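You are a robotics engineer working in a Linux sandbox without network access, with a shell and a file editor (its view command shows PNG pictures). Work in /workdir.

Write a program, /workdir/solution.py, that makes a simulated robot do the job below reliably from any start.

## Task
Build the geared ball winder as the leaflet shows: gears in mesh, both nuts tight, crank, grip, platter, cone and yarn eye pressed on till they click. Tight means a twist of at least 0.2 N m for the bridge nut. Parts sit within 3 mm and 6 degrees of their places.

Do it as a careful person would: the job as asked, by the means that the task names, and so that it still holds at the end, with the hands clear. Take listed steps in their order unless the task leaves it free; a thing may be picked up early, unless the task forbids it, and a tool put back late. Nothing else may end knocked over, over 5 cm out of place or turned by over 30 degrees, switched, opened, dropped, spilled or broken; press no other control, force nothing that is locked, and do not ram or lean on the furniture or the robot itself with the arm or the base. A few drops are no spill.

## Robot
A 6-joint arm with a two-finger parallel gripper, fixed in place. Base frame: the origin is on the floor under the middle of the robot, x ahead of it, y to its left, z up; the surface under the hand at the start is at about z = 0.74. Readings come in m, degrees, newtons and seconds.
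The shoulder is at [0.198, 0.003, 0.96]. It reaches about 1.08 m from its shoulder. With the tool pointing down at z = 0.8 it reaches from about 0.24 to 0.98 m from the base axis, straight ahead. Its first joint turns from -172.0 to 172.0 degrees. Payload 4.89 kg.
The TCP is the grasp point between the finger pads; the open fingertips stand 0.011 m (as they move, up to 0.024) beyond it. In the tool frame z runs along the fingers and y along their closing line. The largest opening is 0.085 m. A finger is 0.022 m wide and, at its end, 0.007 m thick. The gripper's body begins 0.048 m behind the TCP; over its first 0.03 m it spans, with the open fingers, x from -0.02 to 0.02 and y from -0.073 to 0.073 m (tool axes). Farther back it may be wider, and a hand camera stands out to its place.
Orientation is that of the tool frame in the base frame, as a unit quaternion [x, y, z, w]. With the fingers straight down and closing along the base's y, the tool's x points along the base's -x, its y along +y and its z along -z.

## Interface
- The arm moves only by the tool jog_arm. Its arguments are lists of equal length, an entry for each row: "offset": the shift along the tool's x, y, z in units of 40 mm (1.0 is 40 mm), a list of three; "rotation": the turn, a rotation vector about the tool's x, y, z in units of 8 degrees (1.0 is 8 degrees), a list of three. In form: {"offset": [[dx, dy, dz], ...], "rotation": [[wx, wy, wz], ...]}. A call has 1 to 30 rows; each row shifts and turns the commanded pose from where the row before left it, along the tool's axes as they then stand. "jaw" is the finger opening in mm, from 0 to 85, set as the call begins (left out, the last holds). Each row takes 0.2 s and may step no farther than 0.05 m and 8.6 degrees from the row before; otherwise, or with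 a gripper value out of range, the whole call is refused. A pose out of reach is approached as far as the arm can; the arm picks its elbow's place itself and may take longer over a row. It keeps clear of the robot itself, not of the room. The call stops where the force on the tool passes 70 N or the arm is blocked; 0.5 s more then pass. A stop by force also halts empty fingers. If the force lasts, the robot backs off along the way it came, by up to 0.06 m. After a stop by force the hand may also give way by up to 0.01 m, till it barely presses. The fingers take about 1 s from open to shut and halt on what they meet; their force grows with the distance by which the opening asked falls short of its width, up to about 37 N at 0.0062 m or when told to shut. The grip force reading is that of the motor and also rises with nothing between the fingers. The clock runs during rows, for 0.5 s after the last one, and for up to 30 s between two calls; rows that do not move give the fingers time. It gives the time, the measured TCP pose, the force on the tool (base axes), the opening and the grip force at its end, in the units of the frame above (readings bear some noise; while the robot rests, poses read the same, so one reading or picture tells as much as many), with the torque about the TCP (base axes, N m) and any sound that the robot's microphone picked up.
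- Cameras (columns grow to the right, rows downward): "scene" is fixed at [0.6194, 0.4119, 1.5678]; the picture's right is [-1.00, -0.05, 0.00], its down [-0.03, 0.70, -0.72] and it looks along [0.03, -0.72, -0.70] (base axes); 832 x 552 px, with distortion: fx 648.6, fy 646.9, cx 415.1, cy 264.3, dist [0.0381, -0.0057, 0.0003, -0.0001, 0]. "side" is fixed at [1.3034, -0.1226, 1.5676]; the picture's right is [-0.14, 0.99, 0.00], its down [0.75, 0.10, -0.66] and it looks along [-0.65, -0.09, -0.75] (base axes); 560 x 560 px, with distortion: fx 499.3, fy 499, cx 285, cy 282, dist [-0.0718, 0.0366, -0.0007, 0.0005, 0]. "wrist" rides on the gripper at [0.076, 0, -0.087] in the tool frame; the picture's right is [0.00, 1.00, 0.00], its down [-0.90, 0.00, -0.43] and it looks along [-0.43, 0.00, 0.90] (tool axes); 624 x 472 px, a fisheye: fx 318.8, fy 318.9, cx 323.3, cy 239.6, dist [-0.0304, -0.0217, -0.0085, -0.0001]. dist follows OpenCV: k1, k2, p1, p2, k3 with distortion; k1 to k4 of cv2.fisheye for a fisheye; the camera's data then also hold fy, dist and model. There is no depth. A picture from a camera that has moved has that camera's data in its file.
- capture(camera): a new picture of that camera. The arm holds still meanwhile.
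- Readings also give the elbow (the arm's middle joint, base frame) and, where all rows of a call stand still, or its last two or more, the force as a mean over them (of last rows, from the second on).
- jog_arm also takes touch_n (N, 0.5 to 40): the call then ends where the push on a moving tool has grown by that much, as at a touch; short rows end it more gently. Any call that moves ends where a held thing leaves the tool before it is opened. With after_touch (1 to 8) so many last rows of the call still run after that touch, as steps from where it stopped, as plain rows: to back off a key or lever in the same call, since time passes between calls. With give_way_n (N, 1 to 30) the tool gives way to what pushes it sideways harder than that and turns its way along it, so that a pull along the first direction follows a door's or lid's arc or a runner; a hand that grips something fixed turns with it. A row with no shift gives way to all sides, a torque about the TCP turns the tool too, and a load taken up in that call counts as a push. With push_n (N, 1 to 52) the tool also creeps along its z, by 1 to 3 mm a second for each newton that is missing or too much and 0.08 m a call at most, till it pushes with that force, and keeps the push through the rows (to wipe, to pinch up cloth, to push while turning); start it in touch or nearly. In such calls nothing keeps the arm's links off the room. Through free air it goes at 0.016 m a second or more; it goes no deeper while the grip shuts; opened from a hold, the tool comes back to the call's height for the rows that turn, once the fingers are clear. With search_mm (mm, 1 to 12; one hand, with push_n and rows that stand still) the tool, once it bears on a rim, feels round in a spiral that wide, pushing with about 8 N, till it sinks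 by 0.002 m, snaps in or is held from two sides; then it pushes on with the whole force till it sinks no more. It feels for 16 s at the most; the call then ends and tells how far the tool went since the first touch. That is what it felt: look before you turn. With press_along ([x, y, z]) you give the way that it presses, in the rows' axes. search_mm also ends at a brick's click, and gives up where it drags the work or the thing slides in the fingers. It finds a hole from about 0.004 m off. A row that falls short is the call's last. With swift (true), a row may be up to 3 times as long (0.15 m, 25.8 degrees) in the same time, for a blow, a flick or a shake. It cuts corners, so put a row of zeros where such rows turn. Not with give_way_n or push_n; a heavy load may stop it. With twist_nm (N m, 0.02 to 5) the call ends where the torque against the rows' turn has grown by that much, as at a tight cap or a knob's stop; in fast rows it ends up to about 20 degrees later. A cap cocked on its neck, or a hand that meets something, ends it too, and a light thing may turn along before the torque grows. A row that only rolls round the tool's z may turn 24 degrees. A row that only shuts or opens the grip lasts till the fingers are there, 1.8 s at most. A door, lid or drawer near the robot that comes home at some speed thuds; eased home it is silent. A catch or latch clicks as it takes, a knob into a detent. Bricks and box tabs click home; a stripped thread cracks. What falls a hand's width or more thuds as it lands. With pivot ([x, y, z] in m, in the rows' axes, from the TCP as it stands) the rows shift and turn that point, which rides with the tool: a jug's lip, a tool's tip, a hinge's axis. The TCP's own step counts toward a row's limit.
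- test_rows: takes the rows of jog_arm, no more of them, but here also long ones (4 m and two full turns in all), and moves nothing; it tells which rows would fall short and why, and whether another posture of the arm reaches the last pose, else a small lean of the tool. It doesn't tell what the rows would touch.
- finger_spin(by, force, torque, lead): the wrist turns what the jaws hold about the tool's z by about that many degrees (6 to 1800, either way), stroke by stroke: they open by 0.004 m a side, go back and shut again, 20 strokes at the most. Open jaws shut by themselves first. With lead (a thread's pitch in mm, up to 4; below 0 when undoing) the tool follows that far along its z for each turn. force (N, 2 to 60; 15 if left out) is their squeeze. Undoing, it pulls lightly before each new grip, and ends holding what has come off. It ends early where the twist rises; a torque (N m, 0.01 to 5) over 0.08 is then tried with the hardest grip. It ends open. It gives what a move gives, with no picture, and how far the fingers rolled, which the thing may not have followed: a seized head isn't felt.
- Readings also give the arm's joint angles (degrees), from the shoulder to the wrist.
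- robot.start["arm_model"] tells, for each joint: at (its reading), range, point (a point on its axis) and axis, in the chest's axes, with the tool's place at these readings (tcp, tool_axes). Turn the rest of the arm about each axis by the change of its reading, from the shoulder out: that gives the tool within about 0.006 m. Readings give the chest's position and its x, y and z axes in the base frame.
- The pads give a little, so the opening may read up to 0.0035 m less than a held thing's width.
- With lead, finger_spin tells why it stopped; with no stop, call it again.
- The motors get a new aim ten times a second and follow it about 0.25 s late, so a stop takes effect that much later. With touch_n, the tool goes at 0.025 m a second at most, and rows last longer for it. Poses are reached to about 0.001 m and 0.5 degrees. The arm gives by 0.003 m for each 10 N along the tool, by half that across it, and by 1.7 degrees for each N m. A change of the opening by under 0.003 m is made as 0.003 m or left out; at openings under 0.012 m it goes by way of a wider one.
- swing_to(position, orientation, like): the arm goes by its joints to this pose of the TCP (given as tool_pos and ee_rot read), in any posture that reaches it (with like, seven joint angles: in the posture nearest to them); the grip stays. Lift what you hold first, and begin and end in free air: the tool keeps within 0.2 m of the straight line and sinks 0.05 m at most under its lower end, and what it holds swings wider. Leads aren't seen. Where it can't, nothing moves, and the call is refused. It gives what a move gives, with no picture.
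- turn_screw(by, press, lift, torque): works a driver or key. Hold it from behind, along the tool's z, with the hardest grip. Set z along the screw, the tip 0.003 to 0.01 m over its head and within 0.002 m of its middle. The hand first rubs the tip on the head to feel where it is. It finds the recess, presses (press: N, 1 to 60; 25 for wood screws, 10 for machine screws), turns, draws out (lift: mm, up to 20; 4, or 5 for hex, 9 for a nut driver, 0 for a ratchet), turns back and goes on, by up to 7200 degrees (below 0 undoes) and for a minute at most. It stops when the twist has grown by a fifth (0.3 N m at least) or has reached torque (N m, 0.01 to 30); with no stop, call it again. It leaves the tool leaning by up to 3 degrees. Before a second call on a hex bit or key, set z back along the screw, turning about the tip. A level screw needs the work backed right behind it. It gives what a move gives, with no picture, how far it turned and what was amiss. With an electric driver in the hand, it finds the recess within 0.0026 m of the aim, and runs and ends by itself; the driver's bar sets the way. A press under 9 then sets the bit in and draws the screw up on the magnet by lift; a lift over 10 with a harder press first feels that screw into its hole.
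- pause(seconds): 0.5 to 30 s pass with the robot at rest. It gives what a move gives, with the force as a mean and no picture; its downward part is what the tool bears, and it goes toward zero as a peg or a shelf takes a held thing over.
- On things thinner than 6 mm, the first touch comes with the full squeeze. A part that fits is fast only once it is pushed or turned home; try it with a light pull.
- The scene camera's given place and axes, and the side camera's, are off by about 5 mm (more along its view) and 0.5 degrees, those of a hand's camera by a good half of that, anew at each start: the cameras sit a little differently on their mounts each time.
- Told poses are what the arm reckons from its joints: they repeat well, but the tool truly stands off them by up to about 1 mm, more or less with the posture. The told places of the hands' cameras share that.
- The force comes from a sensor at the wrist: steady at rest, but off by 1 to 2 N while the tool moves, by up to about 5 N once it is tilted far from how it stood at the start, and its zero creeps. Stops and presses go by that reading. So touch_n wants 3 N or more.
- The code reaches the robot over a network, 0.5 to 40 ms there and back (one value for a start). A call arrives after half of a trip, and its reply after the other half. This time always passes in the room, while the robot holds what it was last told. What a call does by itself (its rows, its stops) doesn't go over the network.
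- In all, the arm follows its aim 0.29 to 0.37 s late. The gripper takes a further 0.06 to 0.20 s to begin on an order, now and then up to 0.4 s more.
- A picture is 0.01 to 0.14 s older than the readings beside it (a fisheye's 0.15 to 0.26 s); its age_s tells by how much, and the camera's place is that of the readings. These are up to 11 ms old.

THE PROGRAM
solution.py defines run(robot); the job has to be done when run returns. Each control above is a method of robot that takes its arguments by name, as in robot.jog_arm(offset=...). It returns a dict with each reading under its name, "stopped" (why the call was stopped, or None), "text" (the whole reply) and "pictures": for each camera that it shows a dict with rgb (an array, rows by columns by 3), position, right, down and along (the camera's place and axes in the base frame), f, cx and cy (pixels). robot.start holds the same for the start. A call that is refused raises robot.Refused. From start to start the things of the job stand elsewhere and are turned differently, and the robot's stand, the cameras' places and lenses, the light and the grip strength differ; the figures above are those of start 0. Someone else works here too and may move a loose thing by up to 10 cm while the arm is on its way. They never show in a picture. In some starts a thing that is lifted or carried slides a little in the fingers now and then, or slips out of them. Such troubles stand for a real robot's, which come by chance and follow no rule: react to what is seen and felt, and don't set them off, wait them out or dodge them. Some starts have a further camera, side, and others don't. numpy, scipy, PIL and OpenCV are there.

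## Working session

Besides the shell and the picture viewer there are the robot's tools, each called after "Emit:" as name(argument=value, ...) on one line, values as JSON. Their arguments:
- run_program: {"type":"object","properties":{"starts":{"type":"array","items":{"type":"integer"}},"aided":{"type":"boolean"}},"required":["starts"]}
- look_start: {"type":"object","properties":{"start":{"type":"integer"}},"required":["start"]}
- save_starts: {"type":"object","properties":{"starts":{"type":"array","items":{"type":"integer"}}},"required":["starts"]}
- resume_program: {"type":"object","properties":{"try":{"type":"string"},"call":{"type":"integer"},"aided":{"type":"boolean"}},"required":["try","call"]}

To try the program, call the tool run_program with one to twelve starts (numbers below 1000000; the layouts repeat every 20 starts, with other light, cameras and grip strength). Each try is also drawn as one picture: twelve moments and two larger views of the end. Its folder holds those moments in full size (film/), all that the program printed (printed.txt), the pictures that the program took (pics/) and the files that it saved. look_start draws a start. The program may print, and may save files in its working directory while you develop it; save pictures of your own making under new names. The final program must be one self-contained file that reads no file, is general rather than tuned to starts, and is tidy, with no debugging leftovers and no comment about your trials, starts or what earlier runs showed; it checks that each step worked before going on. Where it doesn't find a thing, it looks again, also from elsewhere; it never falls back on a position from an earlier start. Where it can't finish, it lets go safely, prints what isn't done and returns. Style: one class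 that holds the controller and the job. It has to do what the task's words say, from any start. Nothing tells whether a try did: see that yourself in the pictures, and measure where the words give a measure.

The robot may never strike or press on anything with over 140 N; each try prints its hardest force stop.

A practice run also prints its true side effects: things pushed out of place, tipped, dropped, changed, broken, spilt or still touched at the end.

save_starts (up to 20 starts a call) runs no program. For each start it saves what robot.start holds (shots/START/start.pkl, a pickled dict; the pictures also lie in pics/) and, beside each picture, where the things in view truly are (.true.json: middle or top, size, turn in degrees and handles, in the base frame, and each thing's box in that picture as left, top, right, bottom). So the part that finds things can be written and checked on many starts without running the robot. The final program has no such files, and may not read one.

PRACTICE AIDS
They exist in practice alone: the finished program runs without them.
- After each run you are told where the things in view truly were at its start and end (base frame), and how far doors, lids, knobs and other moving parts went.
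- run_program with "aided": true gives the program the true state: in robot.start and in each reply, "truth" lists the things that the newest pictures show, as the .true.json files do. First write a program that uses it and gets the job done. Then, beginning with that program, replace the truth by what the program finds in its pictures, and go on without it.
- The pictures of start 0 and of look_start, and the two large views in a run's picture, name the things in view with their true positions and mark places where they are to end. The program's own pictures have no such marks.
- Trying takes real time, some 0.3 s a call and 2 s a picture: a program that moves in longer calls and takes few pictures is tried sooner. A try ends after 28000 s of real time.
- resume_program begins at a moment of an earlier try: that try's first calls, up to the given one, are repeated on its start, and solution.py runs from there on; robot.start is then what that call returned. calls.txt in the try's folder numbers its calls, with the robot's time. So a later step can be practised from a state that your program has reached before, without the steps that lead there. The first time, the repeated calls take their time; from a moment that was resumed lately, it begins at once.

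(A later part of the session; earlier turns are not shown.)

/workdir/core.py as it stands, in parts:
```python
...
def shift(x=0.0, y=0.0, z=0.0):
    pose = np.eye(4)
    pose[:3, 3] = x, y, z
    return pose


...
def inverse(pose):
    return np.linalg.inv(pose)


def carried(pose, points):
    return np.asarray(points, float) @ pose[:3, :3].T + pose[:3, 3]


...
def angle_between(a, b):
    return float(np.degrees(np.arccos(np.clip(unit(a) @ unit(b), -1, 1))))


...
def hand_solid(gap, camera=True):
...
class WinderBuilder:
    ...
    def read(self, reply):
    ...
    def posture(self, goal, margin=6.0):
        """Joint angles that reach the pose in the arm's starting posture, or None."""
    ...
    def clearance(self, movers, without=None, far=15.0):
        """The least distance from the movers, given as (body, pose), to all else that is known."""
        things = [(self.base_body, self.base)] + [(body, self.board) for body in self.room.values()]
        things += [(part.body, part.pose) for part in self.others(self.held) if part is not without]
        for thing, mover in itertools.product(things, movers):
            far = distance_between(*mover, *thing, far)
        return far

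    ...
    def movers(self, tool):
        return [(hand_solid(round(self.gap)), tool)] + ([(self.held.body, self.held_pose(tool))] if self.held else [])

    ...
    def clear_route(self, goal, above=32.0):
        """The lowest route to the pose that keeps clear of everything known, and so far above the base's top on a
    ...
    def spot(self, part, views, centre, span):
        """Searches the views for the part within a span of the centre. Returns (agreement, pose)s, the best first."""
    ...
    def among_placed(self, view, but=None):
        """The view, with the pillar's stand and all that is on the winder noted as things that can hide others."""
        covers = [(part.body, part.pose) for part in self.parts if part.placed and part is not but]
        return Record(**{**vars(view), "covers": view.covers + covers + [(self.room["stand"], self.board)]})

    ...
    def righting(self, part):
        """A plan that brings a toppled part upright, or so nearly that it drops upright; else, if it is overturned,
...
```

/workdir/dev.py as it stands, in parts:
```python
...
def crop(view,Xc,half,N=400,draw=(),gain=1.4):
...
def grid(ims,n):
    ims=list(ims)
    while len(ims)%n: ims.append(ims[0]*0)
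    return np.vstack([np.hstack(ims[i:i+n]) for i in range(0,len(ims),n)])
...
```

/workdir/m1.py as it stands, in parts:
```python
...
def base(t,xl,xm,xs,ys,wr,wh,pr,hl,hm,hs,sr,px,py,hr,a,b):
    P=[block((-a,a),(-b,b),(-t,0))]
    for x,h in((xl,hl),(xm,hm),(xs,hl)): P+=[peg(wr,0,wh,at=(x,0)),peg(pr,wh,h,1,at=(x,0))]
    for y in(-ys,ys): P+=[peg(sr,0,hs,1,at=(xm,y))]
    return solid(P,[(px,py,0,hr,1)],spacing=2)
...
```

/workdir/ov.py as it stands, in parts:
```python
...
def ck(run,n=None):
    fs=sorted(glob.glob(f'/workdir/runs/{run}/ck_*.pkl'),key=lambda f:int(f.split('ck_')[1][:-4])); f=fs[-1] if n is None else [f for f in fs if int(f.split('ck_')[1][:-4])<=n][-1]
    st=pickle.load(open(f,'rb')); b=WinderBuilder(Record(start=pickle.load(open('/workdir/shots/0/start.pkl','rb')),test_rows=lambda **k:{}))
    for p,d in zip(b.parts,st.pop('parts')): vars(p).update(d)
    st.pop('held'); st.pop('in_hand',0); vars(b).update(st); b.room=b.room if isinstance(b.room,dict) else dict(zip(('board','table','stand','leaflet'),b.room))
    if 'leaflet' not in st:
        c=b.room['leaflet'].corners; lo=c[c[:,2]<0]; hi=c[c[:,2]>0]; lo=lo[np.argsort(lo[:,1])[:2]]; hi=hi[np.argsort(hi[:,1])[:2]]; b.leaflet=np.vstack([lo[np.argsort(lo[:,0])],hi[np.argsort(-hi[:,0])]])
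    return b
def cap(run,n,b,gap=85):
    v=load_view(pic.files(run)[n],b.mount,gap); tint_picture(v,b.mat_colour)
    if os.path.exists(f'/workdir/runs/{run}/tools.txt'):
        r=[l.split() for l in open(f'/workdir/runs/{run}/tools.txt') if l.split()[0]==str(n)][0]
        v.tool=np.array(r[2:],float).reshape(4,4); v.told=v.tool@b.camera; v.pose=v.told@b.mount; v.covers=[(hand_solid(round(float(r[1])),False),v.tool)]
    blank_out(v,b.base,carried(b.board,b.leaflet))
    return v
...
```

```bash
cd /workdir && awk '/#569 /,/#598 /' runs/031_start69/log.txt | cut -c1-260;  grep -h "touch_n': 6" runs/03[01]*/log.txt | grep -v TOUCH | head -30 | cut -c1-200
```

```text
  #569 t1200 jog_ar10 {'jaw': 28} p[119.4 -14.  107. ] F[-0.6 -0.3  0. ] g28.0   
  #570 t1201 jog_ar1  p[119.4 -14.1 107.1] F[-0.6 -0.3 -0.1] g28.0   
  #571 capture
< close_on RAISED RuntimeError('the pillar is not where it was') ['0.12', '0.17']
> recover
  #572 t1202 jog_ar2  p[119.4 -14.1 107.1] F[-0.6 -0.3 -0. ] g28.0   
  #573 t1203 jog_ar3  p[119.2 -14.4 127.6] F[-0.8 -0.7 -0.4] g28.0   
< recover 1s  
> locate pillar
> confirm pillar
  #575 t1207 jog_ar13 {'jaw': 85} p[128.9  -3.  143.2] F[-0.7 -0.3 -0.4] g85.1   
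  #576 t1208 jog_ar1  p[128.8  -2.8 142.8] F[-0.8 -0.3 -0.3] g85.1   
  #577 capture
  #579 t1211 jog_ar13 {'jaw': 85} p[108.1  -3.6 142.9] F[-1.5 -0.8 -0.2] g85.1   
  #580 t1212 jog_ar1  p[108.2  -3.6 142.9] F[-1.3 -0.8 -0.4] g85.1   
  #581 capture
> spot pillar
< spot 27s 0.53 0.34 0.32 0.31 [ 42.66 124.47  -9.92] tilt84.7 yaw-126.0 
< confirm 31s True 0.50 [ 42.66 124.47  -9.92] tilt84.7 yaw-126.0  
< locate 31s  
> righting pillar
< righting 6s 19 leans 45 40 cost 5.0 [-200.02   -9.72  -21.18] tilt0.0 yaw134.8 
> take pillar
> close_on pillar
  #587 t1230 jog_ar11 {'jaw': 19} p[ 79.   17.8 145. ] F[ 1.5 -1.2  1.2] g36.4 stopped in row 5: the force on the tool passed its limit at 104 N (the readings are from after the stop); the commanded pose is now the measured one {'stops so far': '1, the hardest
< close_on RAISED RuntimeError('the arm was stopped on its way (stopped in row 5: the force on the tool passed its limit at 104 N (the readings are from after the stop); the commanded pose is now the measured one)') []
> recover
  #588 t1231 jog_ar2  p[ 78.6  19.3 142.6] F[-1.  -0.7 -0. ] g45.1  {'stops so far': '1, the hardest at 104 N'} 
  #589 t1232 jog_ar2  p[ 77.8  18.3 162.5] F[-1.4 -0.5 -0.6] g45.1  {'stops so far': '1, the hardest at 104 N'} 
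< recover 1s  
> locate pillar
> confirm pillar
  #591 t1236 jog_ar16 {'jaw': 85} p[ 10.3 138.3  96. ] F[-0.7 -0.6 -0.3] g85.1  {'stops so far': '1, the hardest at 104 N'} 
  #592 t1237 jog_ar1  p[ 10.5 138.2  96.1] F[-1.  -0.5 -0. ] g85.1  {'stops so far': '1, the hardest at 104 N'} 
  #593 capture
  #595 t1241 jog_ar14 {'jaw': 85} p[-12.3 130.7  94.8] F[-1.1 -0.5 -0.6] g85.1  {'stops so far': '1, the hardest at 104 N'} 
  #596 t1242 jog_ar1  p[-12.2 130.7  94.7] F[-0.9 -0.5 -0.6] g85.1  {'stops so far': '1, the hardest at 104 N'} 
  #597 capture
> spot pillar
< spot 44s 0.56 0.54 0.53 0.50 [125.88 133.39 -27.11] tilt85.0 yaw-99.0 
< confirm 48s True 0.56 [125.88 133.39 -27.11] tilt85.0 yaw-99.0  
< locate 48s  
> freeing pillar
< freeing 8s None 
> righting pillar
< righting 4s None 
> shove pillar
  #599 t1273 jog_ar4  p[ 27.3 135.2  56.3] F[-1.  -0.3  0. ] g85.1  {'stops so far': '1, the hardest at 104 N'} 
  #600 t1277 jog_ar8 {'jaw': 0.0} p[ 27.3 135.2  56.4] F[-0.8 -0.2  0. ] g0.0  {'stops so far': '1, the hardest at 104 N'} 
  #601 t1280 jog_ar13 {'touch_n': 5} p[ 27.1 135.4   6.6] F[-0.6 -0.4  0.2] g0.0  {'stops so far': '1, the hardest at 104 N'} 
  #602 t1283 jog_ar10 {'touch_n': 5} p[ 64.4 125.8   7.5] F[-0.7 -0.5 -0.2] g0.0  {'stops so far': '1, the hardest at 104 N'} 
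  #603 t1284 jog_ar6  p[ 61.5 126.3  56.8] F[-1.  -0.6 -0.8] g0.0  {'stops so far': '1, the hardest at 104 N'} 
< shove 15s True 
> recover
  #604 t1286 jog_ar2  p[ 61.5 126.3  56.8] F[-0.9 -0.4 -0.7] g0.0  {'stops so far': '1, the hardest at 104 N'} 
  #605 t1286 jog_ar1  p[ 61.5 126.3  56.8] F[-0.9 -0.5 -0.7] g0.0  {'stops so far': '1, the hardest at 104 N'} 
< recover 1s  
> locate pillar
> confirm pillar
  #607 t1291 jog_ar17 {'jaw': 85} p[129.8 133.6  77.7] F[-0.8 -0.4 -0.4] g85.1  {'stops so far': '1, the hardest at 104 N'} 
  #608 t1291 jog_ar1  p[129.6 133.6  77.7] F[-0.9 -0.5 -0.4] g85.1  {'stops so far': '1, the hardest at 104 N'} 
  #609 capture
  #611 t1295 jog_ar13 {'jaw': 85} p[109.1 133.3  78.2] F[-1.5 -0.6 -0.2] g85.1  {'stops so far': '1, the hardest at 104 N'} 
  #612 t1296 jog_ar1  p[109.4 133.3  78.3] F[-1.4 -0.5 -0.3] g85.1  {'stops so far': '1, the hardest at 104 N'} 
  #613 capture
> spot pillar
< spot 31s 0.52 0.51 0.51 0.49 [237.39 133.1  -26.07] tilt85.2 yaw109.9 
< confirm 37s False 0.00 [162.56 123.43 -27.11] tilt85.0 yaw-99.0  
  #615 t1328 jog_ar10 {'jaw': 85} p[ 74.1 132.3 111.2] F[-0.9 -0.7 -0.6] g85.1  {'stops so far': '1, the hardest at 104 N'} 
  #616 t1329 jog_ar1  p[ 74.3 132.6 111.3] F[-1.  -0.9 -0.5] g85.1  {'stops so far': '1, the hardest at 104 N'} 
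  #617 capture
  #619 t1331 jog_ar4 {'jaw': 85} p[101.7  76.8 115.7] F[-0.6 -0.7 -0.3] g85.1  {'stops so far': '1, the hardest at 104 N'} 
  #620 t1332 jog_ar1  p[101.7  77.  115.6] F[-0.6 -0.5 -0.4] g85.1  {'stops so far': '1, the hardest at 104 N'} 
  #621 capture
  #623 t1333 jog_ar4 {'jaw': 85} p[187.6 161.1 115.5] F[-0.7 -0.4 -0.2] g85.1  {'stops so far': '1, the hardest at 104 N'} 
  #624 t1334 jog_ar1  p[187.6 161.1 115.3] F[-0.7 -0.1 -0.4] g85.1  {'stops so far': '1, the hardest at 104 N'} 
  #625 capture
> spot pillar
< spot 19s 0.54 0.52 0.52 0.51 [115.8  130.73  -9.7 ] tilt89.8 yaw90.4 
> confirm pillar
  #627 t1356 jog_ar6 {'jaw': 85} p[ 82.  142.7  91.4] F[-0.9 -0.8 -0.3] g85.1  {'stops so far': '1, the hardest at 104 N'} 
  #628 t1356 jog_ar1  p[ 82.4 142.6  91.4] F[-1.1 -0.9 -0.5] g85.1  {'stops so far': '1, the hardest at 104 N'} 
  #629 capture
  #631 t1360 jog_ar13 {'jaw': 85} p[ 61.6 140.6  91.6] F[-1.3 -0.7 -0.6] g85.1  {'stops so far': '1, the hardest at 104 N'} 
  #632 t1361 jog_ar1  p[ 61.8 140.4  91.2] F[-1.1 -0.7 -0.4] g85.1  {'stops so far': '1, the hardest at 104 N'} 
  #633 capture
> spot pillar
< spot 39s 0.52 0.52 0.49 0.47 [184.32 132.83 -25.48] tilt82.7 yaw-141.4 
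< confirm 45s False 0.00 [115.8  130.73  -9.7 ] tilt89.8 yaw90.4  
> confirm pillar
  #635 t1394 jog_ar14 {'jaw': 85} p[-53.1 143.1  87.2] F[-1.1 -0.8 -0.1] g85.1  {'stops so far': '1, the hardest at 104 N'} 
  #636 t1395 jog_ar1  p[-53.1 143.   87.2] F[-1.  -0.9 -0.1] g85.1  {'stops so far': '1, the hardest at 104 N'} 
  #637 capture
  #639 t1398 jog_ar13 {'jaw': 85} p[-74.2 137.8  86.5] F[-0.9 -1.  -0.3] g85.1  {'stops so far': '1, the hardest at 104 N'} 
  #640 t1399 jog_ar1  p[-74.1 137.7  86.4] F[-0.9 -1.  -0.3] g85.1  {'stops so far': '1, the hardest at 104 N'} 
  #641 capture
> spot pillar
< spot 43s 0.46 0.45 0.44 0.43 [ 70.93 132.   -20.17] tilt89.9 yaw90.1 
< confirm 52s False 0.00 [-103.67  128.7   -12.66] tilt91.9 yaw95.8  
> confirm pillar
  #643 t1433 jog_ar13 {'jaw': 85} p[ 36.6 143.4  91.7] F[-0.8 -0.3  0. ] g85.1  {'stops so far': '1, the hardest at 104 N'} 
  #644 t1434 jog_ar1  p[ 36.9 143.4  90.6] F[-0.9 -0.5 -0.1] g85.1  {'stops so far': '1, the hardest at 104 N'} 
  #645 capture
  #647 t1437 jog_ar13 {'jaw': 85} p[ 15.7 140.   90.7] F[-1.2 -0.9  0.2] g85.1  {'stops so far': '1, the hardest at 104 N'} 
  #648 t1438 jog_ar1  p[ 15.9 139.5  90.7] F[-1.4 -1.  -0.1] g85.1  {'stops so far': '1, the hardest at 104 N'} 
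  #649 capture
> spot pillar
< spot 42s 0.54 0.54 0.52 0.52 [138.15 132.32 -23.2 ] tilt86.0 yaw109.2 
< confirm 51s False 0.00 [ 70.52 130.7   -9.39] tilt91.0 yaw-88.1  
  #651 t1470 jog_ar8 {'jaw': 85} p[-130.3 -112.1  127.6] F[-1.3 -0.9 -0.3] g85.1  {'stops so far': '1, the hardest at 104 N'} 
  #652 t1471 jog_ar1  p[-130.3 -112.1  127.6] F[-1.1 -1.  -0.1] g85.1  {'stops so far': '1, the hardest at 104 N'} 
  #653 capture
  #655 t1473 jog_ar5 {'jaw': 85} p[-330.5 -112.   128. ] F[-1.6 -0.9  0.1] g85.1  {'stops so far': '1, the hardest at 104 N'} 
  #656 t1474 jog_ar1  p[-330.  -112.   127.9] F[-1.3 -1.2 -0.2] g85.1  {'stops so far': '1, the hardest at 104 N'} 
  #657 capture
  #659 t1475 jog_ar5 {'jaw': 85} p[-340.7   68.2  127. ] F[-1.1 -0.3 -0.6] g85.1  {'stops so far': '1, the hardest at 104 N'} 
  #660 t1476 jog_ar1  p[-340.9   68.2  127.1] F[-1.2 -0.7 -0.2] g85.1  {'stops so far': '1, the hardest at 104 N'} 
  #661 capture
  #663 t1478 jog_ar6 {'jaw': 85} p[-130.3   59.5  127.4] F[-1.1 -0.9 -0.2] g85.1  {'stops so far': '1, the hardest at 104 N'} 
  #664 t1479 jog_ar1  p[-130.6   59.5  127.3] F[-0.7 -0.7 -0.1] g85.1  {'stops so far': '1, the hardest at 104 N'} 
  #665 capture
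  #667 t1482 jog_ar9 {'jaw': 85} p[ 109.9 -111.6  127.2] F[-0.9 -0.7  0.3] g85.1  {'stops so far': '1, the hardest at 104 N'} 
  #668 t1483 jog_ar1  p[ 109.7 -111.4  127.1] F[-1.2 -0.7  0.2] g85.1  {'stops so far': '1, the hardest at 104 N'} 
  #669 capture
  #671 t1485 jog_ar5 {'jaw': 85} p[149.5  58.3 126.3] F[-1.2 -0.7  0.3] g85.1  {'stops so far': '1, the hardest at 104 N'} 
  #672 t1485 jog_ar1  p[149.5  58.2 126.2] F[-1.1 -0.4  0.3] g85.1  {'stops so far': '1, the hardest at 104 N'} 
  #673 capture
  #675 t1488 jog_ar5 {'jaw': 85} p[329.5  68.9 126.3] F[-1.1 -0.8  0.2] g85.1  {'stops so far': '1, the hardest at 104 N'} 
  #676 t1490 jog_ar1  p[329.5  68.9 126.3] F[-1.3 -0.7  0. ] g85.1  {'stops so far': '1, the hardest at 104 N'} 
  #677 capture
  #679 t1492 jog_ar6 {'jaw': 85} p[359.8 170.1 121.1] F[-1.4 -0.9  0.6] g85.1  {'stops so far': '1, the hardest at 104 N'} 
  #680 t1493 jog_ar1  p[360.  169.9 121. ] F[-1.2 -0.9  0.4] g85.1  {'stops so far': '1, the hardest at 104 N'} 
  #681 capture
  #683 t1495 jog_ar4 {'jaw': 85} p[483.2 126.6 120.1] F[-0.5 -0.7  0.3] g85.1  {'stops so far': '1, the hardest at 104 N'} 
  #684 t1496 jog_ar1  p[483.2 126.5 120.2] F[-0.6 -0.6  0.3] g85.1  {'stops so far': '1, the hardest at 104 N'} 
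  #685 capture
  #687 t1497 jog_ar5 {'jaw': 85} p[500.8  38.3 128.1] F[-0.9 -0.6  0.4] g85.1  {'stops so far': '1, the hardest at 104 N'} 
  #688 t1498 jog_ar1  p[500.4  38.2 128. ] F[-0.7 -0.8  0.2] g85.1  {'stops so far': '1, the hardest at 104 N'} 
  #689 capture
  #691 t1500 jog_ar4 {'jaw': 85} p[ 489.7 -112.1  127.3] F[-1.3 -0.6  0.2] g85.1  {'stops so far': '1, the hardest at 104 N'} 
  #692 t1501 jog_ar1  p[ 489.7 -111.7  127.1] F[-0.9 -1.   0.1] g85.1  {'stops so far': '1, the hardest at 104 N'} 
  #693 capture
  #695 t1502 jog_ar5 {'jaw': 85} p[ 319.7 -111.4  127.6] F[-1.  -1.1 -0.1] g85.1  {'stops so far': '1, the hardest at 104 N'} 
  #696 t1503 jog_ar1  p[ 319.7 -111.5  127.6] F[-1.3 -1.1 -0.1] g85.1  {'stops so far': '1, the hardest at 104 N'} 
  #697 capture
> spot pillar
< spot 9s 0.61 0.57 0.53 0.49 [-107.27  135.73  -27.1 ] tilt82.4 yaw151.2 
> confirm pillar
  #699 t1517 jog_ar16 {'jaw': 85} p[-143.1  148.3   79.5] F[-0.6 -0.6  0.4] g85.1  {'stops so far': '1, the hardest at 104 N'} 
  #700 t1518 jog_ar1  p[-142.9  148.5   79.2] F[-0.9 -0.7  0.5] g85.1  {'stops so far': '1, the hardest at 104 N'} 
  #701 capture
  #703 t1522 jog_ar20 {'jaw': 85} p[-163.1  129.5   79.5] F[-0.8 -1.2  0.1] g85.1  {'stops so far': '1, the hardest at 104 N'} 
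  #704 t1523 jog_ar1  p[-162.9  129.6   79.5] F[-1.1 -1.1  0.1] g85.1  {'stops so far': '1, the hardest at 104 N'} 
  #705 capture
> spot pillar
< spot 28s 0.50 0.49 0.47 0.47 [-92.6  133.04 -23.18] tilt89.8 yaw-54.3 
< confirm 34s True 0.50 [-92.6  133.04 -23.18] tilt89.8 yaw-54.3  
< locate 277s  
> freeing pillar
< freeing 4s None 
> righting pillar
< righting 2s None 
> shove pillar
< shove 2s False 
> recover
  #706 t1554 jog_ar2  p[-162.9  129.6   79.5] F[-1.2 -1.   0. ] g85.1  {'stops so far': '1, the hardest at 104 N'} 5s
  #707 t1555 jog_ar1  p[-162.9  129.6   79.5] F[-1.2 -1.   0. ] g85.1  {'stops so far': '1, the hardest at 104 N'} 
< recover 5s  
> locate pillar
> confirm pillar
  #709 t1560 jog_ar20 {'jaw': 85} p[-41.9 145.9  77.9] F[-0.9 -0.5  0. ] g85.1  {'stops so far': '1, the hardest at 104 N'} 
  #710 t1561 jog_ar1  p[-42.2 145.8  77.8] F[-0.9 -0.6  0.1] g85.1  {'stops so far': '1, the hardest at 104 N'} 
  #711 capture
  #713 t1566 jog_ar20 {'jaw': 85} p[-64.3 130.2  78. ] F[-1.1 -1.1  0.3] g85.1  {'stops so far': '1, the hardest at 104 N'} 
  #714 t1567 jog_ar1  p[-64.1 130.3  77.9] F[-1.1 -0.8  0.1] g85.1  {'stops so far': '1, the hardest at 104 N'} 
  #715 capture
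> spot pillar
< spot 36s 0.48 0.45 0.45 0.43 [-11.06 132.68 -23.18] tilt89.6 yaw-3.4 
< confirm 40s False 0.00 [-92.6  133.04 -23.18] tilt89.8 yaw-54.3  
  #717 t1600 jog_ar16 {'jaw': 85} p[-89.2 144.6 111.5] F[-1.2 -1.1  0.2] g85.1  {'stops so far': '1, the hardest at 104 N'} 
  #718 t1601 jog_ar1  p[-89.  144.6 111.6] F[-1.2 -1.1  0.2] g85.1  {'stops so far': '1, the hardest at 104 N'} 
  #719 capture
  #721 t1603 jog_ar4 {'jaw': 85} p[-68.7  85.7 116.8] F[-0.8 -0.5  0.1] g85.1  {'stops so far': '1, the hardest at 104 N'} 
  #722 t1604 jog_ar1  p[-68.5  85.7 116.7] F[-0.9 -0.5  0.1] g85.1  {'stops so far': '1, the hardest at 104 N'} 
  #723 capture
  #725 t1606 jog_ar4 {'jaw': 85} p[ 18.  171.2 115.8] F[-1.4 -0.3  0.1] g85.1  {'stops so far': '1, the hardest at 104 N'} 
  #726 t1607 jog_ar1  p[ 18.  171.3 115.8] F[-1.2 -0.4  0.1] g85.1  {'stops so far': '1, the hardest at 104 N'} 
  #727 capture
> spot pillar
< spot 2s 0.54 0.35 0.24 0.20 [152.84 131.59 -20.69] tilt4.8 yaw135.6 
> confirm pillar
  #729 t1611 jog_ar9 {'jaw': 85} p[160.1 140.1 122.9] F[-1.  -0.8  0.5] g85.1  {'stops so far': '1, the hardest at 104 N'} 
  #730 t1612 jog_ar1  p[159.7 140.  122.7] F[-0.9 -0.8  0.4] g85.1  {'stops so far': '1, the hardest at 104 N'} 
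  #731 capture
  #733 t1615 jog_ar13 {'jaw': 85} p[139.4 141.  122.9] F[-1.  -0.6  0.3] g85.1  {'stops so far': '1, the hardest at 104 N'} 
  #734 t1616 jog_ar1  p[139.4 141.  123. ] F[-1.  -0.6  0.4] g85.1  {'stops so far': '1, the hardest at 104 N'} 
  #735 capture
> spot pillar
< spot 33s 0.55 0.53 0.51 0.51 [ 26.02 132.69 -25.67] tilt89.9 yaw-89.8 
< confirm 37s True 0.55 [ 26.02 132.69 -25.67] tilt89.9 yaw-89.8  
< locate 88s  
> freeing pillar
< freeing 1s None 
> righting pillar
< righting 0s None 
> shove pillar
< shove 3s False 
> recover
  #736 t1647 jog_ar2  p[139.4 141.  123. ] F[-1.  -0.4  0.4] g85.1  {'stops so far': '1, the hardest at 104 N'} 5s
  #737 t1648 jog_ar1  p[139.4 141.  123. ] F[-1.  -0.4  0.4] g85.1  {'stops so far': '1, the hardest at 104 N'} 
< recover 5s  
> locate pillar
> confirm pillar
  #739 t1650 jog_ar7 {'jaw': 85} p[ 67.3 147.3  75.5] F[-1.1 -0.8  0.5] g85.1  {'stops so far': '1, the hardest at 104 N'} 
  #740 t1651 jog_ar1  p[ 66.9 147.6  75.1] F[-1.2 -0.5  0.2] g85.1  {'stops so far': '1, the hardest at 104 N'} 
  #741 capture
  #743 t1656 jog_ar20 {'jaw': 85} p[ 80.  123.3  75.2] F[-1.  -0.3  0.6] g85.1  {'stops so far': '1, the hardest at 104 N'} 
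  #744 t1657 jog_ar1  p[ 79.9 123.3  75.2] F[-1.  -0.2  0.8] g85.1  {'stops so far': '1, the hardest at 104 N'} 
  #745 capture
> spot pillar
< spot 15s 0.58 0.57 0.53 0.20 [197.42 132.75 -23.26] tilt81.4 yaw-146.5 
< confirm 19s True 0.47 [197.42 132.75 -23.26] tilt81.4 yaw-146.5  
< locate 19s  
> freeing pillar
< freeing 5s w12 o19 lean 0 cost 7.2 [379.47 -72.87 -15.26] tilt81.4 yaw-86.5 
> take pillar
> close_on pillar
  #747 t1679 jog_ar7 {'jaw': 19} p[133.2 129.8  46.2] F[-0.8 -0.6  0.9] g19.6  {'stops so far': '1, the hardest at 104 N'} 
  #748 t1680 jog_ar1  p[133.1 130.2  46.5] F[-0.8 -0.6  0.8] g19.6  {'stops so far': '1, the hardest at 104 N'} 
  #749 capture
  #750 t1681 jog_ar1  p[132.9 132.2  46.6] F[-0.9 -0.1  0.4] g19.6  {'stops so far': '1, the hardest at 104 N'} 
  #751 t1684 jog_ar10 {'touch_n': 7} p[133.2 131.9   8.4] F[-0.9 -0.4  0.7] g19.6  {'stops so far': '1, the hardest at 104 N'} 
  #752 t1686 jog_ar7 {'jaw': 0} p[133.2 131.9   8.4] F[-0.9 -0.4  0.6] g0.0  {'stops so far': '1, the hardest at 104 N'} 
  #753 t1688 jog_ar4 {'jaw': 19.0} p[133.2 131.9   8.4] F[-0.9 -0.5  0.5] g18.8  {'stops so far': '1, the hardest at 104 N'} 
  #754 t1689 jog_ar1  p[133.  131.9  46.5] F[-1.3 -0.4  0.5] g18.8  {'stops so far': '1, the hardest at 104 N'} 
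< close_on RAISED RuntimeError('the pillar was not caught well') ['0.50']
> recover
  #755 t1690 jog_ar2  p[133.2 132.1  46.3] F[-1.2 -0.4  0.3] g18.8  {'stops so far': '1, the hardest at 104 N'} 
  #756 t1691 jog_ar1  p[133.2 132.1  46.4] F[-1.2 -0.4  0.3] g18.8  {'stops so far': '1, the hardest at 104 N'} 
< recover 0s  
> locate pillar
> confirm pillar
  #758 t1693 jog_ar8 {'jaw': 85} p[165.4 142.8  84.3] F[-1.1 -0.5  0. ] g84.8  {'stops so far': '1, the hardest at 104 N'} 
  #759 t1694 jog_ar1  p[165.2 142.8  84.3] F[-1.3 -0.3 -0.1] g84.8  {'stops so far': '1, the hardest at 104 N'} 
  #760 capture
  #762 t1699 jog_ar20 {'jaw': 85} p[140.3 131.4  84.1] F[-1.3 -0.7  0.4] g84.8  {'stops so far': '1, the hardest at 104 N'} 
  #763 t1700 jog_ar1  p[140.4 131.3  84.1] F[-1.3 -0.9  0.6] g84.8  {'stops so far': '1, the hardest at 104 N'} 
  #764 capture
> spot pillar
< spot 5s 0.50 0.25 0.22 0.21 [204.88 131.84 -28.6 ] tilt5.6 yaw136.3 
< confirm 9s False 0.00 [197.2  131.61 -23.32] tilt81.3 yaw-148.7  
  #766 t1709 jog_ar16 {'jaw': 85} p[108.3 141.8 118.3] F[-1.3 -0.7  0.5] g84.8  {'stops so far': '1, the hardest at 104 N'} 
  #767 t1710 jog_ar1  p[108.4 141.8 118.3] F[-1.4 -0.8  0.6] g84.8  {'stops so far': '1, the hardest at 104 N'} 
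  #768 capture
  #770 t1712 jog_ar4 {'jaw': 85} p[136.9  85.5 122. ] F[-0.8 -0.7  0.4] g84.8  {'stops so far': '1, the hardest at 104 N'} 
  #771 t1712 jog_ar1  p[136.5  85.5 121.8] F[-0.7 -0.7  0.4] g84.8  {'stops so far': '1, the hardest at 104 N'} 
  #772 capture
  #774 t1714 jog_ar4 {'jaw': 85} p[222.5 170.8 121.3] F[-0.8 -0.2  0.3] g84.8  {'stops so far': '1, the hardest at 104 N'} 
  #775 t1715 jog_ar1  p[222.2 171.  122.2] F[-0.8 -0.3  0.4] g84.8  {'stops so far': '1, the hardest at 104 N'} 
  #776 capture
> spot pillar
< spot 20s 0.57 0.51 0.51 0.50 [124.41 130.9   -7.79] tilt91.2 yaw-88.4 
> confirm pillar
  #778 t1737 jog_ar6 {'jaw': 85} p[ 91.4 142.3  92.8] F[-1.4 -0.9  0.9] g84.8  {'stops so far': '1, the hardest at 104 N'} 
  #779 t1738 jog_ar1  p[ 91.7 142.3  92.7] F[-1.2 -0.5  0.8] g84.8  {'stops so far': '1, the hardest at 104 N'} 
  #780 capture
  #782 t1742 jog_ar13 {'jaw': 85} p[ 70.7 140.5  92.3] F[-1.2 -0.7  0.5] g84.8  {'stops so far': '1, the hardest at 104 N'} 
  #783 t1742 jog_ar1  p[ 70.8 140.4  92.5] F[-1.3 -0.8  0.8] g84.8  {'stops so far': '1, the hardest at 104 N'} 
  #784 capture
> spot pillar
< spot 45s 0.53 0.53 0.52 0.51 [139.68 131.77 -19.56] tilt95.2 yaw162.2 
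< confirm 53s False 0.00 [124.41 130.9   -7.79] tilt91.2 yaw-88.4  
> confirm pillar
  #786 t1775 jog_ar7 {'jaw': 85} p[ 73.7 146.6  81.3] F[-1.1 -0.6  0.6] g84.8  {'stops so far': '1, the hardest at 104 N'} 
  #787 t1775 jog_ar1  p[ 73.7 146.6  81.2] F[-0.9 -0.4  0.6] g84.8  {'stops so far': '1, the hardest at 104 N'} 
  #788 capture
  #790 t1779 jog_ar14 {'jaw': 85} p[ 59.3 130.6  81.1] F[-0.7 -1.   0.6] g84.8  {'stops so far': '1, the hardest at 104 N'} 
  #791 t1780 jog_ar1  p[ 59.4 130.6  81. ] F[-0.9 -0.9  0.8] g84.8  {'stops so far': '1, the hardest at 104 N'} 
  #792 capture
> spot pillar
< spot 46s 0.52 0.51 0.51 0.51 [131.47 130.68 -16.08] tilt91.1 yaw92.4 
< confirm 55s True 0.50 [128.06 132.27 -22.41] tilt90.6 yaw-40.4  
< locate 143s  
> freeing pillar
< freeing 5s None 
> righting pillar
< righting 2s None 
> shove pillar
< shove 2s False 
> recover
  #793 t1811 jog_ar2  p[ 59.4 130.6  81. ] F[-1.  -0.9  0.6] g84.8  {'stops so far': '1, the hardest at 104 N'} 6s
  #794 t1812 jog_ar1  p[ 59.4 130.6  81. ] F[-1.  -0.9  0.6] g84.8  {'stops so far': '1, the hardest at 104 N'} 
< recover 6s  
> locate pillar
> confirm pillar
  #796 t1816 jog_ar14 {'jaw': 85} p[ 84.1 147.3  78.9] F[-1.1 -0.2  0.6] g84.8  {'stops so far': '1, the hardest at 104 N'} 
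  #797 t1816 jog_ar1  p[ 83.9 147.3  79. ] F[-1.  -0.1  0.7] g84.8  {'stops so far': '1, the hardest at 104 N'} 
  #798 capture
  #800 t1821 jog_ar20 {'jaw': 85} p[ 96.7 122.9  78.3] F[-0.8 -0.6  0.4] g84.8  {'stops so far': '1, the hardest at 104 N'} 
  #801 t1822 jog_ar1  p[ 96.6 123.   78.2] F[-0.6 -0.5  0.5] g84.8  {'stops so far': '1, the hardest at 104 N'} 
  #802 capture
> spot pillar
< spot 15s 0.57 0.57 0.53 0.25 [213.5  132.18 -21.92] tilt74.5 yaw-150.6 
< confirm 20s False 0.00 [128.06 132.27 -22.41] tilt90.6 yaw-40.4  
  #804 t1843 jog_ar23 {'jaw': 85} p[ 40.8 142.6 112.2] F[-1.1 -1.   0.6] g84.8  {'stops so far': '1, the hardest at 104 N'} 
  #805 t1844 jog_ar1  p[ 40.9 142.8 111.9] F[-1.1 -0.8  0.5] g84.8  {'stops so far': '1, the hardest at 104 N'} 
  #806 capture
  #808 t1845 jog_ar4 {'jaw': 85} p[ 66.7  85.9 115.6] F[-0.4 -0.4  0.1] g84.8  {'stops so far': '1, the hardest at 104 N'} 
  #809 t1846 jog_ar1  p[ 66.7  85.9 115.7] F[-0.5 -0.3  0.2] g84.8  {'stops so far': '1, the hardest at 104 N'} 
  #810 capture
  #812 t1848 jog_ar4 {'jaw': 85} p[153.5 170.5 116.1] F[-1.1  0.7  0. ] g84.8  {'stops so far': '1, the hardest at 104 N'} 
  #813 t1849 jog_ar1  p[153.4 170.4 116.1] F[-1.1  0.5  0. ] g84.8  {'stops so far': '1, the hardest at 104 N'} 
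  #814 capture
> spot pillar
< spot 2s 0.54 0.30 0.22 0.15 [265.34 131.65 -22.78] tilt4.6 yaw135.5 
> confirm pillar
  #816 t1854 jog_ar10 {'jaw': 85} p[279.8 137.8 120.4] F[-0.9  0.   0.1] g84.8  {'stops so far': '1, the hardest at 104 N'} 
  #817 t1855 jog_ar1  p[279.8 137.9 120.6] F[-0.8 -0.1  0. ] g84.8  {'stops so far': '1, the hardest at 104 N'} 
  #818 capture
  #820 t1858 jog_ar13 {'jaw': 85} p[258.9 141.3 120.3] F[-1.2 -0.5  0.1] g84.8  {'stops so far': '1, the hardest at 104 N'} 
  #821 t1859 jog_ar1  p[259.1 141.3 120.4] F[-1.2 -0.4  0.1] g84.8  {'stops so far': '1, the hardest at 104 N'} 
  #822 capture
> spot pillar
< spot 31s 0.56 0.56 0.55 0.55 [111.28 132.73 -27.13] tilt79.7 yaw-71.0 
< confirm 36s True 0.56 [111.28 132.73 -27.13] tilt79.7 yaw-71.0  
< locate 66s  
> freeing pillar
< freeing 24s None 
> righting pillar
< righting 20s None 
> shove pillar
  #824 t1893 jog_ar18  p[210.9 133.7  55.9] F[-1.2 -0.5  0.5] g84.8  {'stops so far': '1, the hardest at 104 N'} 
  #825 t1897 jog_ar8 {'jaw': 0.0} p[210.6 133.7  55.8] F[-1.3 -0.4  0.6] g0.0  {'stops so far': '1, the hardest at 104 N'} 
  #826 t1900 jog_ar13 {'touch_n': 5} p[210.9 133.9   6.5] F[-1.1 -0.2  0.1] g0.0  {'stops so far': '1, the hardest at 104 N'} 
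  #827 t1903 jog_ar10 {'touch_n': 5} p[173.7 123.8   6.2] F[-1.1 -0.4  0.1] g0.0  {'stops so far': '1, the hardest at 104 N'} 
  #828 t1904 jog_ar6  p[176.6 124.9  56.6] F[-0.9  0.  -0.3] g0.0  {'stops so far': '1, the hardest at 104 N'} 
< shove 11s True 
> recover
  #829 t1906 jog_ar2  p[176.7 124.9  55.7] F[-1.  -0.2 -0.1] g0.0  {'stops so far': '1, the hardest at 104 N'} 
  #830 t1906 jog_ar1  p[176.6 124.9  55.7] F[-1.  -0.2 -0. ] g0.0  {'stops so far': '1, the hardest at 104 N'} 
< recover 0s  
> locate pillar
> confirm pillar
  #832 t1908 jog_ar5 {'jaw': 85} p[126.1 131.7  80.5] F[-1.  -0.3  0.3] g85.1  {'stops so far': '1, the hardest at 104 N'} 
  #833 t1909 jog_ar1  p[126.3 131.7  80.6] F[-1.  -0.2  0.2] g85.1  {'stops so far': '1, the hardest at 104 N'} 
  #834 capture
  #836 t1912 jog_ar13 {'jaw': 85} p[105.7 131.5  80.7] F[-1.4 -0.3  0.3] g85.1  {'stops so far': '1, the hardest at 104 N'} 
  #837 t1913 jog_ar1  p[105.8 131.7  80.7] F[-1.3 -0.4  0.3] g85.1  {'stops so far': '1, the hardest at 104 N'} 
  #838 capture
> spot pillar
< spot 38s 0.52 0.51 0.50 0.50 [224.85 133.18 -26.12] tilt84.4 yaw-119.0 
< confirm 41s True 0.52 [224.85 133.18 -26.12] tilt84.4 yaw-119.0  
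< locate 41s  
> freeing pillar
< freeing 12s None 
> righting pillar
< righting 8s None 
> shove pillar
  #840 t1945 jog_ar5  p[125.7 135.2  57.6] F[-1.2  0.2  0.4] g85.1  {'stops so far': '1, the hardest at 104 N'} 
  #841 t1948 jog_ar8 {'jaw': 0.0} p[125.5 135.2  57.6] F[-1.2  0.4  0.5] g0.0  {'stops so far': '1, the hardest at 104 N'} 
  #842 t1952 jog_ar13 {'touch_n': 5} p[125.5 135.1   7.5] F[-1.3 -0.3  0.7] g0.0  {'stops so far': '1, the hardest at 104 N'} 
  #843 t1954 jog_ar10 {'touch_n': 5} p[162.9 125.4   7.4] F[-1.3  0.2  0.2] g0.0  {'stops so far': '1, the hardest at 104 N'} 
  #844 t1956 jog_ar6  p[159.4 126.2  58. ] F[-1.5 -0.3 -0.1] g0.0  {'stops so far': '1, the hardest at 104 N'} 
< shove 10s True 
> recover
  #845 t1957 jog_ar2  p[159.4 126.2  57.6] F[-1.4 -0.3 -0.2] g0.0  {'stops so far': '1, the hardest at 104 N'} 
  #846 t1958 jog_ar1  p[159.4 126.2  57.7] F[-1.4 -0.3 -0.2] g0.0  {'stops so far': '1, the hardest at 104 N'} 
< recover 0s  
> locate pillar
> confirm pillar
  #848 t1962 jog_ar18 {'jaw': 85} p[231.2 132.   78.4] F[-0.6 -0.1  0.3] g85.1  {'stops so far': '1, the hardest at 104 N'} 
  #849 t1963 jog_ar1  p[231.  132.   78.4] F[-0.9 -0.1  0.5] g85.1  {'stops so far': '1, the hardest at 104 N'} 
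  #850 capture
  #852 t1967 jog_ar13 {'jaw': 85} p[209.2 133.7  78.9] F[-1.9 -0.4  0.4] g85.1  {'stops so far': '1, the hardest at 104 N'} 
  #853 t1968 jog_ar1  p[209.5 133.7  78.9] F[-1.7 -0.5  0.4] g85.1  {'stops so far': '1, the hardest at 104 N'} 
  #854 capture
> spot pillar
< spot 38s 0.52 0.51 0.50 0.50 [291.01 130.4  -15.24] tilt92.1 yaw-29.1 
< confirm 42s True 0.52 [291.01 130.4  -15.24] tilt92.1 yaw-29.1  
< locate 42s  
> freeing pillar
< freeing 3s None 
> righting pillar
< righting 20s None 
> shove pillar
  #856 t2000 jog_ar6  p[253.  149.5  56.2] F[-1.4  0.   0.7] g85.1  {'stops so far': '1, the hardest at 104 N'} 
  #857 t2003 jog_ar8 {'jaw': 0.0} p[252.9 149.4  56. ] F[-1.4  0.   0.8] g0.0  {'stops so far': '1, the hardest at 104 N'} 
  #858 t2006 jog_ar13 {'touch_n': 5} p[252.9 149.2   6.6] F[-0.9 -0.2  0.5] g0.0  {'stops so far': '1, the hardest at 104 N'} 
  #859 t2009 jog_ar10 {'touch_n': 5} p[243.1 112.3   6.2] F[-1.2 -0.2  0.2] g0.0  {'stops so far': '1, the hardest at 104 N'} 
  #860 t2011 jog_ar6  p[244.4 115.6  57.1] F[-1.4 -0.1 -0.1] g0.0  {'stops so far': '1, the hardest at 104 N'} 
< shove 8s True 
> recover
  #861 t2012 jog_ar2  p[244.4 115.6  56.8] F[-1.2  0.2 -0.2] g0.0  {'stops so far': '1, the hardest at 104 N'} 
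  #862 t2013 jog_ar1  p[244.4 115.6  56.8] F[-1.2  0.2 -0.1] g0.0  {'stops so far': '1, the hardest at 104 N'} 
< recover 1s  
< fit_part RAISED RuntimeError('the pillar is not fitted: there is no room to take the pillar') []
Traceback (most recent call last):
  File "solution.py", line 1867, in run
    if not p.placed: b.fit_part(p)
                     ~~~~~~~~~~^^^
  File "solution.py", line 1816, in g
    try: r=f(self,*a,**k)
           ~^^^^^^^^^^^^^
  File "solution.py", line 1751, in fit_part
    raise RuntimeError(f"the {part.name} is not fitted: {trouble}")
RuntimeError: the pillar is not fitted: there is no room to take the pillar

> recover
  #863 t2014 jog_ar2  p[244.4 115.6  56.8] F[-1.2  0.2 -0.2] g0.0  {'stops so far': '1, the hardest at 104 N'} 
  #864 t2015 jog_ar1  p[244.4 115.6  56.8] F[-1.2  0.2 -0.2] g0.0  {'stops so far': '1, the hardest at 104 N'} 
< recover 1s  
  #865 t2016 jog_ar4 {'jaw': 85} p[243.8 115.2 199.9] F[-1.2 -0.1  0.4] g85.1  {'stops so far': '1, the hardest at 104 N'} 
  #141 t191 jog_ar15 {'touch_n': 6} p[52.5  0.3 40.4] F[-1.1  0.3  5.1] g21.8   
  #161 t217 jog_ar11 {'touch_n': 6} p[10.   0.4 25.4] F[-1.9  0.3  4.6] g51.9   
  #181 t243 jog_ar19 {'touch_n': 6} p[10.3 56.5 27.9] F[-0.2  0.3  3.8] g17.2   
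  #362 t809 jog_ar8 {'touch_n': 6} p[-65.6   1.9  57.1] F[-0.9  0.9  4.8] g29.3   
  #139 t197 jog_ar11 {'touch_n': 6} p[10.2 -0.  26.1] F[-0.6  0.7  4.1] g52.1   
  #159 t226 jog_ar19 {'touch_n': 6} p[ 9.4 55.8 28.4] F[-0.2  0.5  2.5] g18.1   
  #179 t252 jog_ar19 {'touch_n': 6} p[  9.7 -55.6  28.4] F[-0.1 -0.3  3.2] g17.6   
  #199 t280 jog_ar13 {'touch_n': 6} p[10.2 28.7 36. ] F[ 0.2 -0.2  0.5] g54.0   
  #99 t139 jog_ar15 {'touch_n': 6} p[-59.4  -0.7  40.5] F[-0.6  0.6  3.9] g25.6   
  #119 t165 jog_ar15 {'touch_n': 6} p[52.9  0.1 40.7] F[-0.6  0.5  3.6] g22.0   
  #139 t192 jog_ar12 {'touch_n': 6} p[10.8 -0.4 25.4] F[-0.9  0.8  5.5] g52.0   
  #159 t218 jog_ar19 {'touch_n': 6} p[10.1 55.3 28.5] F[-0.6  0.5  3.7] g18.0   
  #199 t271 jog_ar13 {'touch_n': 6} p[10.4 29.1 35.4] F[ 0.  -0.6  2.8] g54.0   
  #448 t962 jog_ar10 {'touch_n': 6} p[-111.3    0.4   79.4] F[0.3 0.8 4.4] g24.8   
  #479 t1013 jog_ar9 {'touch_n': 6} p[102.6 -53.6  53.9] F[0.2 0.3 2.8] g12.0   
  #99 t144 jog_ar15 {'touch_n': 6} p[-59.8   1.5  39.8] F[-0.1  0.   0.9] g25.7   
  #139 t203 jog_ar12 {'touch_n': 6} p[ 9.7  0.6 26.1] F[-0.4 -0.4  2.1] g52.1   
  #159 t230 jog_ar19 {'touch_n': 6} p[10.  56.2 28.4] F[ 0.1 -0.4  2.4] g16.4   
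  #179 t256 jog_ar19 {'touch_n': 6} p[ 10.4 -55.9  28.5] F[-0.7  0.1  3.4] g18.0   
  #219 t308 jog_ar13 {'touch_n': 6} p[ 10.1 -29.6  37. ] F[ 1.8 -0.7  1.7] g53.9   
  #503 t1007 jog_ar10 {'touch_n': 6} p[103.7 -54.4  53.6] F[-0.3  0.2  4.2] g11.5   
  #113 t160 jog_ar15 {'touch_n': 6} p[-60.    0.5  40.2] F[-1.2  0.6  4.2] g25.6   4s
  #133 t190 jog_ar15 {'touch_n': 6} p[52.1  0.2 40.5] F[-1.2  1.5  4.2] g21.2   4s
  #153 t217 jog_ar12 {'touch_n': 6} p[10.  -0.2 25.7] F[-0.9  0.8  3.6] g52.0   
  #173 t242 jog_ar19 {'touch_n': 6} p[10.3 55.7 28.4] F[-0.2  1.1  3.1] g16.7   
  #193 t266 jog_ar19 {'touch_n': 6} p[ 10.1 -55.5  28.1] F[-0.4  0.5  2.6] g17.6   4s
  #213 t292 jog_ar13 {'touch_n': 6} p[ 9.3 29.3 37.2] F[0.2 0.9 2. ] g54.0   
  #474 t940 jog_ar10 {'touch_n': 6} p[103.2 -53.9  53.8] F[-0.6  1.2  4.2] g12.1   
  #99 t144 jog_ar15 {'touch_n': 6} p[-59.5   0.1  39.7] F[-0.4  0.1  5.1] g25.7   
  #119 t174 jog_ar15 {'touch_n': 6} p[52.8  0.3 40.5] F[0.2 0.6 3.5] g21.1   
```

```bash
cd /workdir && cat > d30.py <<'E'
exec(open('/workdir/ov.py').read())
run='031_start69'; b=ck(run,581); v=cap(run,581,b); p=b.named['pillar']
b.aim=b.tool=v.tool; b.gap=85; b.joints=b.posture(v.tool)
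views=[b.among_placed(cap(run,n,b)) for n in (577,581)]
p.pose=b.base@shift(118.95,-14,0); p.doubtful=True
f=b.spot(p,views,carried(p.pose,p.body.middle),(130,130))
print([(round(s,2),carried(inverse(b.base),carried(q,p.body.middle)).round()) for s,q in f])
p.pose=f[0][1]; b.close_ups=views
plan=b.righting(p); goal=p.pose@plan[0].tool@shift(z=-38)
print(inverse(b.base)@goal, plan[1], b.clearance(b.movers(goal)), b.clearance(b.movers(b.aim)))
r=b.clear_route(goal)
for q in r: print(carried(inverse(b.base),q[:3,3]).round(), round(angle_between(q[:3,2],-Z)), [round(b.clearance([(hand_solid(g),q)]),1) for g in (85,50,19)])
ims=[crop(w,carried(p.pose,p.body.middle),70,400,o) for w in views for o in ([],[(p.body,p.pose)])]
cv2.imwrite('v/a.png',grid(ims,4))
E
OMP_NUM_THREADS=1 python3 d30.py
```

```text
[(np.float64(0.54), array([ 27., -63.,  38.])), (np.float64(0.22), array([20., 27., 43.])), (np.float64(0.11), array([197.,  73.,  22.])), (np.float64(0.09), array([144.,  74.,  22.])), (np.float64(0.06), array([27., 65., 43.])), (np.float64(0.04), array([125.,  76.,  22.])), (np.float64(0.04), array([48., 70., 43.])), (np.float64(0.04), array([161., -97.,  22.])), (np.float64(0.03), array([ 157., -111.,   22.])), (0.0, array([ 2., 46., 22.])), (0.0, array([ 164., -104.,   22.])), (0.0, array([ 8., 46., 22.]))]
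[[  0.97   0.25  -0.    33.08]
 [  0.25  -0.97   0.   -61.62]
 [ -0.    -0.    -1.   112.75]
 [  0.     0.     0.     1.  ]] 28 12.131370265322545 15.0
[108.  -4. 143.] 0 [15.0, np.float64(9.0), np.float64(8.6)]
[ 99. -11. 143.] 0 [15.0, np.float64(9.4), np.float64(7.8)]
[ 89. -18. 143.] 0 [15.0, np.float64(10.3), np.float64(4.8)]
[ 80. -26. 143.] 0 [15.0, np.float64(7.3), np.float64(3.5)]
[ 71. -33. 143.] 0 [np.float64(14.0), np.float64(5.2), np.float64(1.5)]
[ 61. -40. 143.] 0 [np.float64(12.0), np.float64(2.5), np.float64(5.2)]
[ 52. -47. 143.] 0 [np.float64(11.6), np.float64(3.2), np.float64(11.9)]
[ 42. -54. 143.] 0 [np.float64(11.3), np.float64(6.4), 15.0]
[ 33. -62. 143.] 0 [15.0, 15.0, 15.0]
[ 33. -62. 128.] 0 [15.0, np.float64(14.1), 15.0]
[ 33. -62. 113.] 0 [np.float64(12.1), np.float64(12.9), np.float64(8.2)]
```

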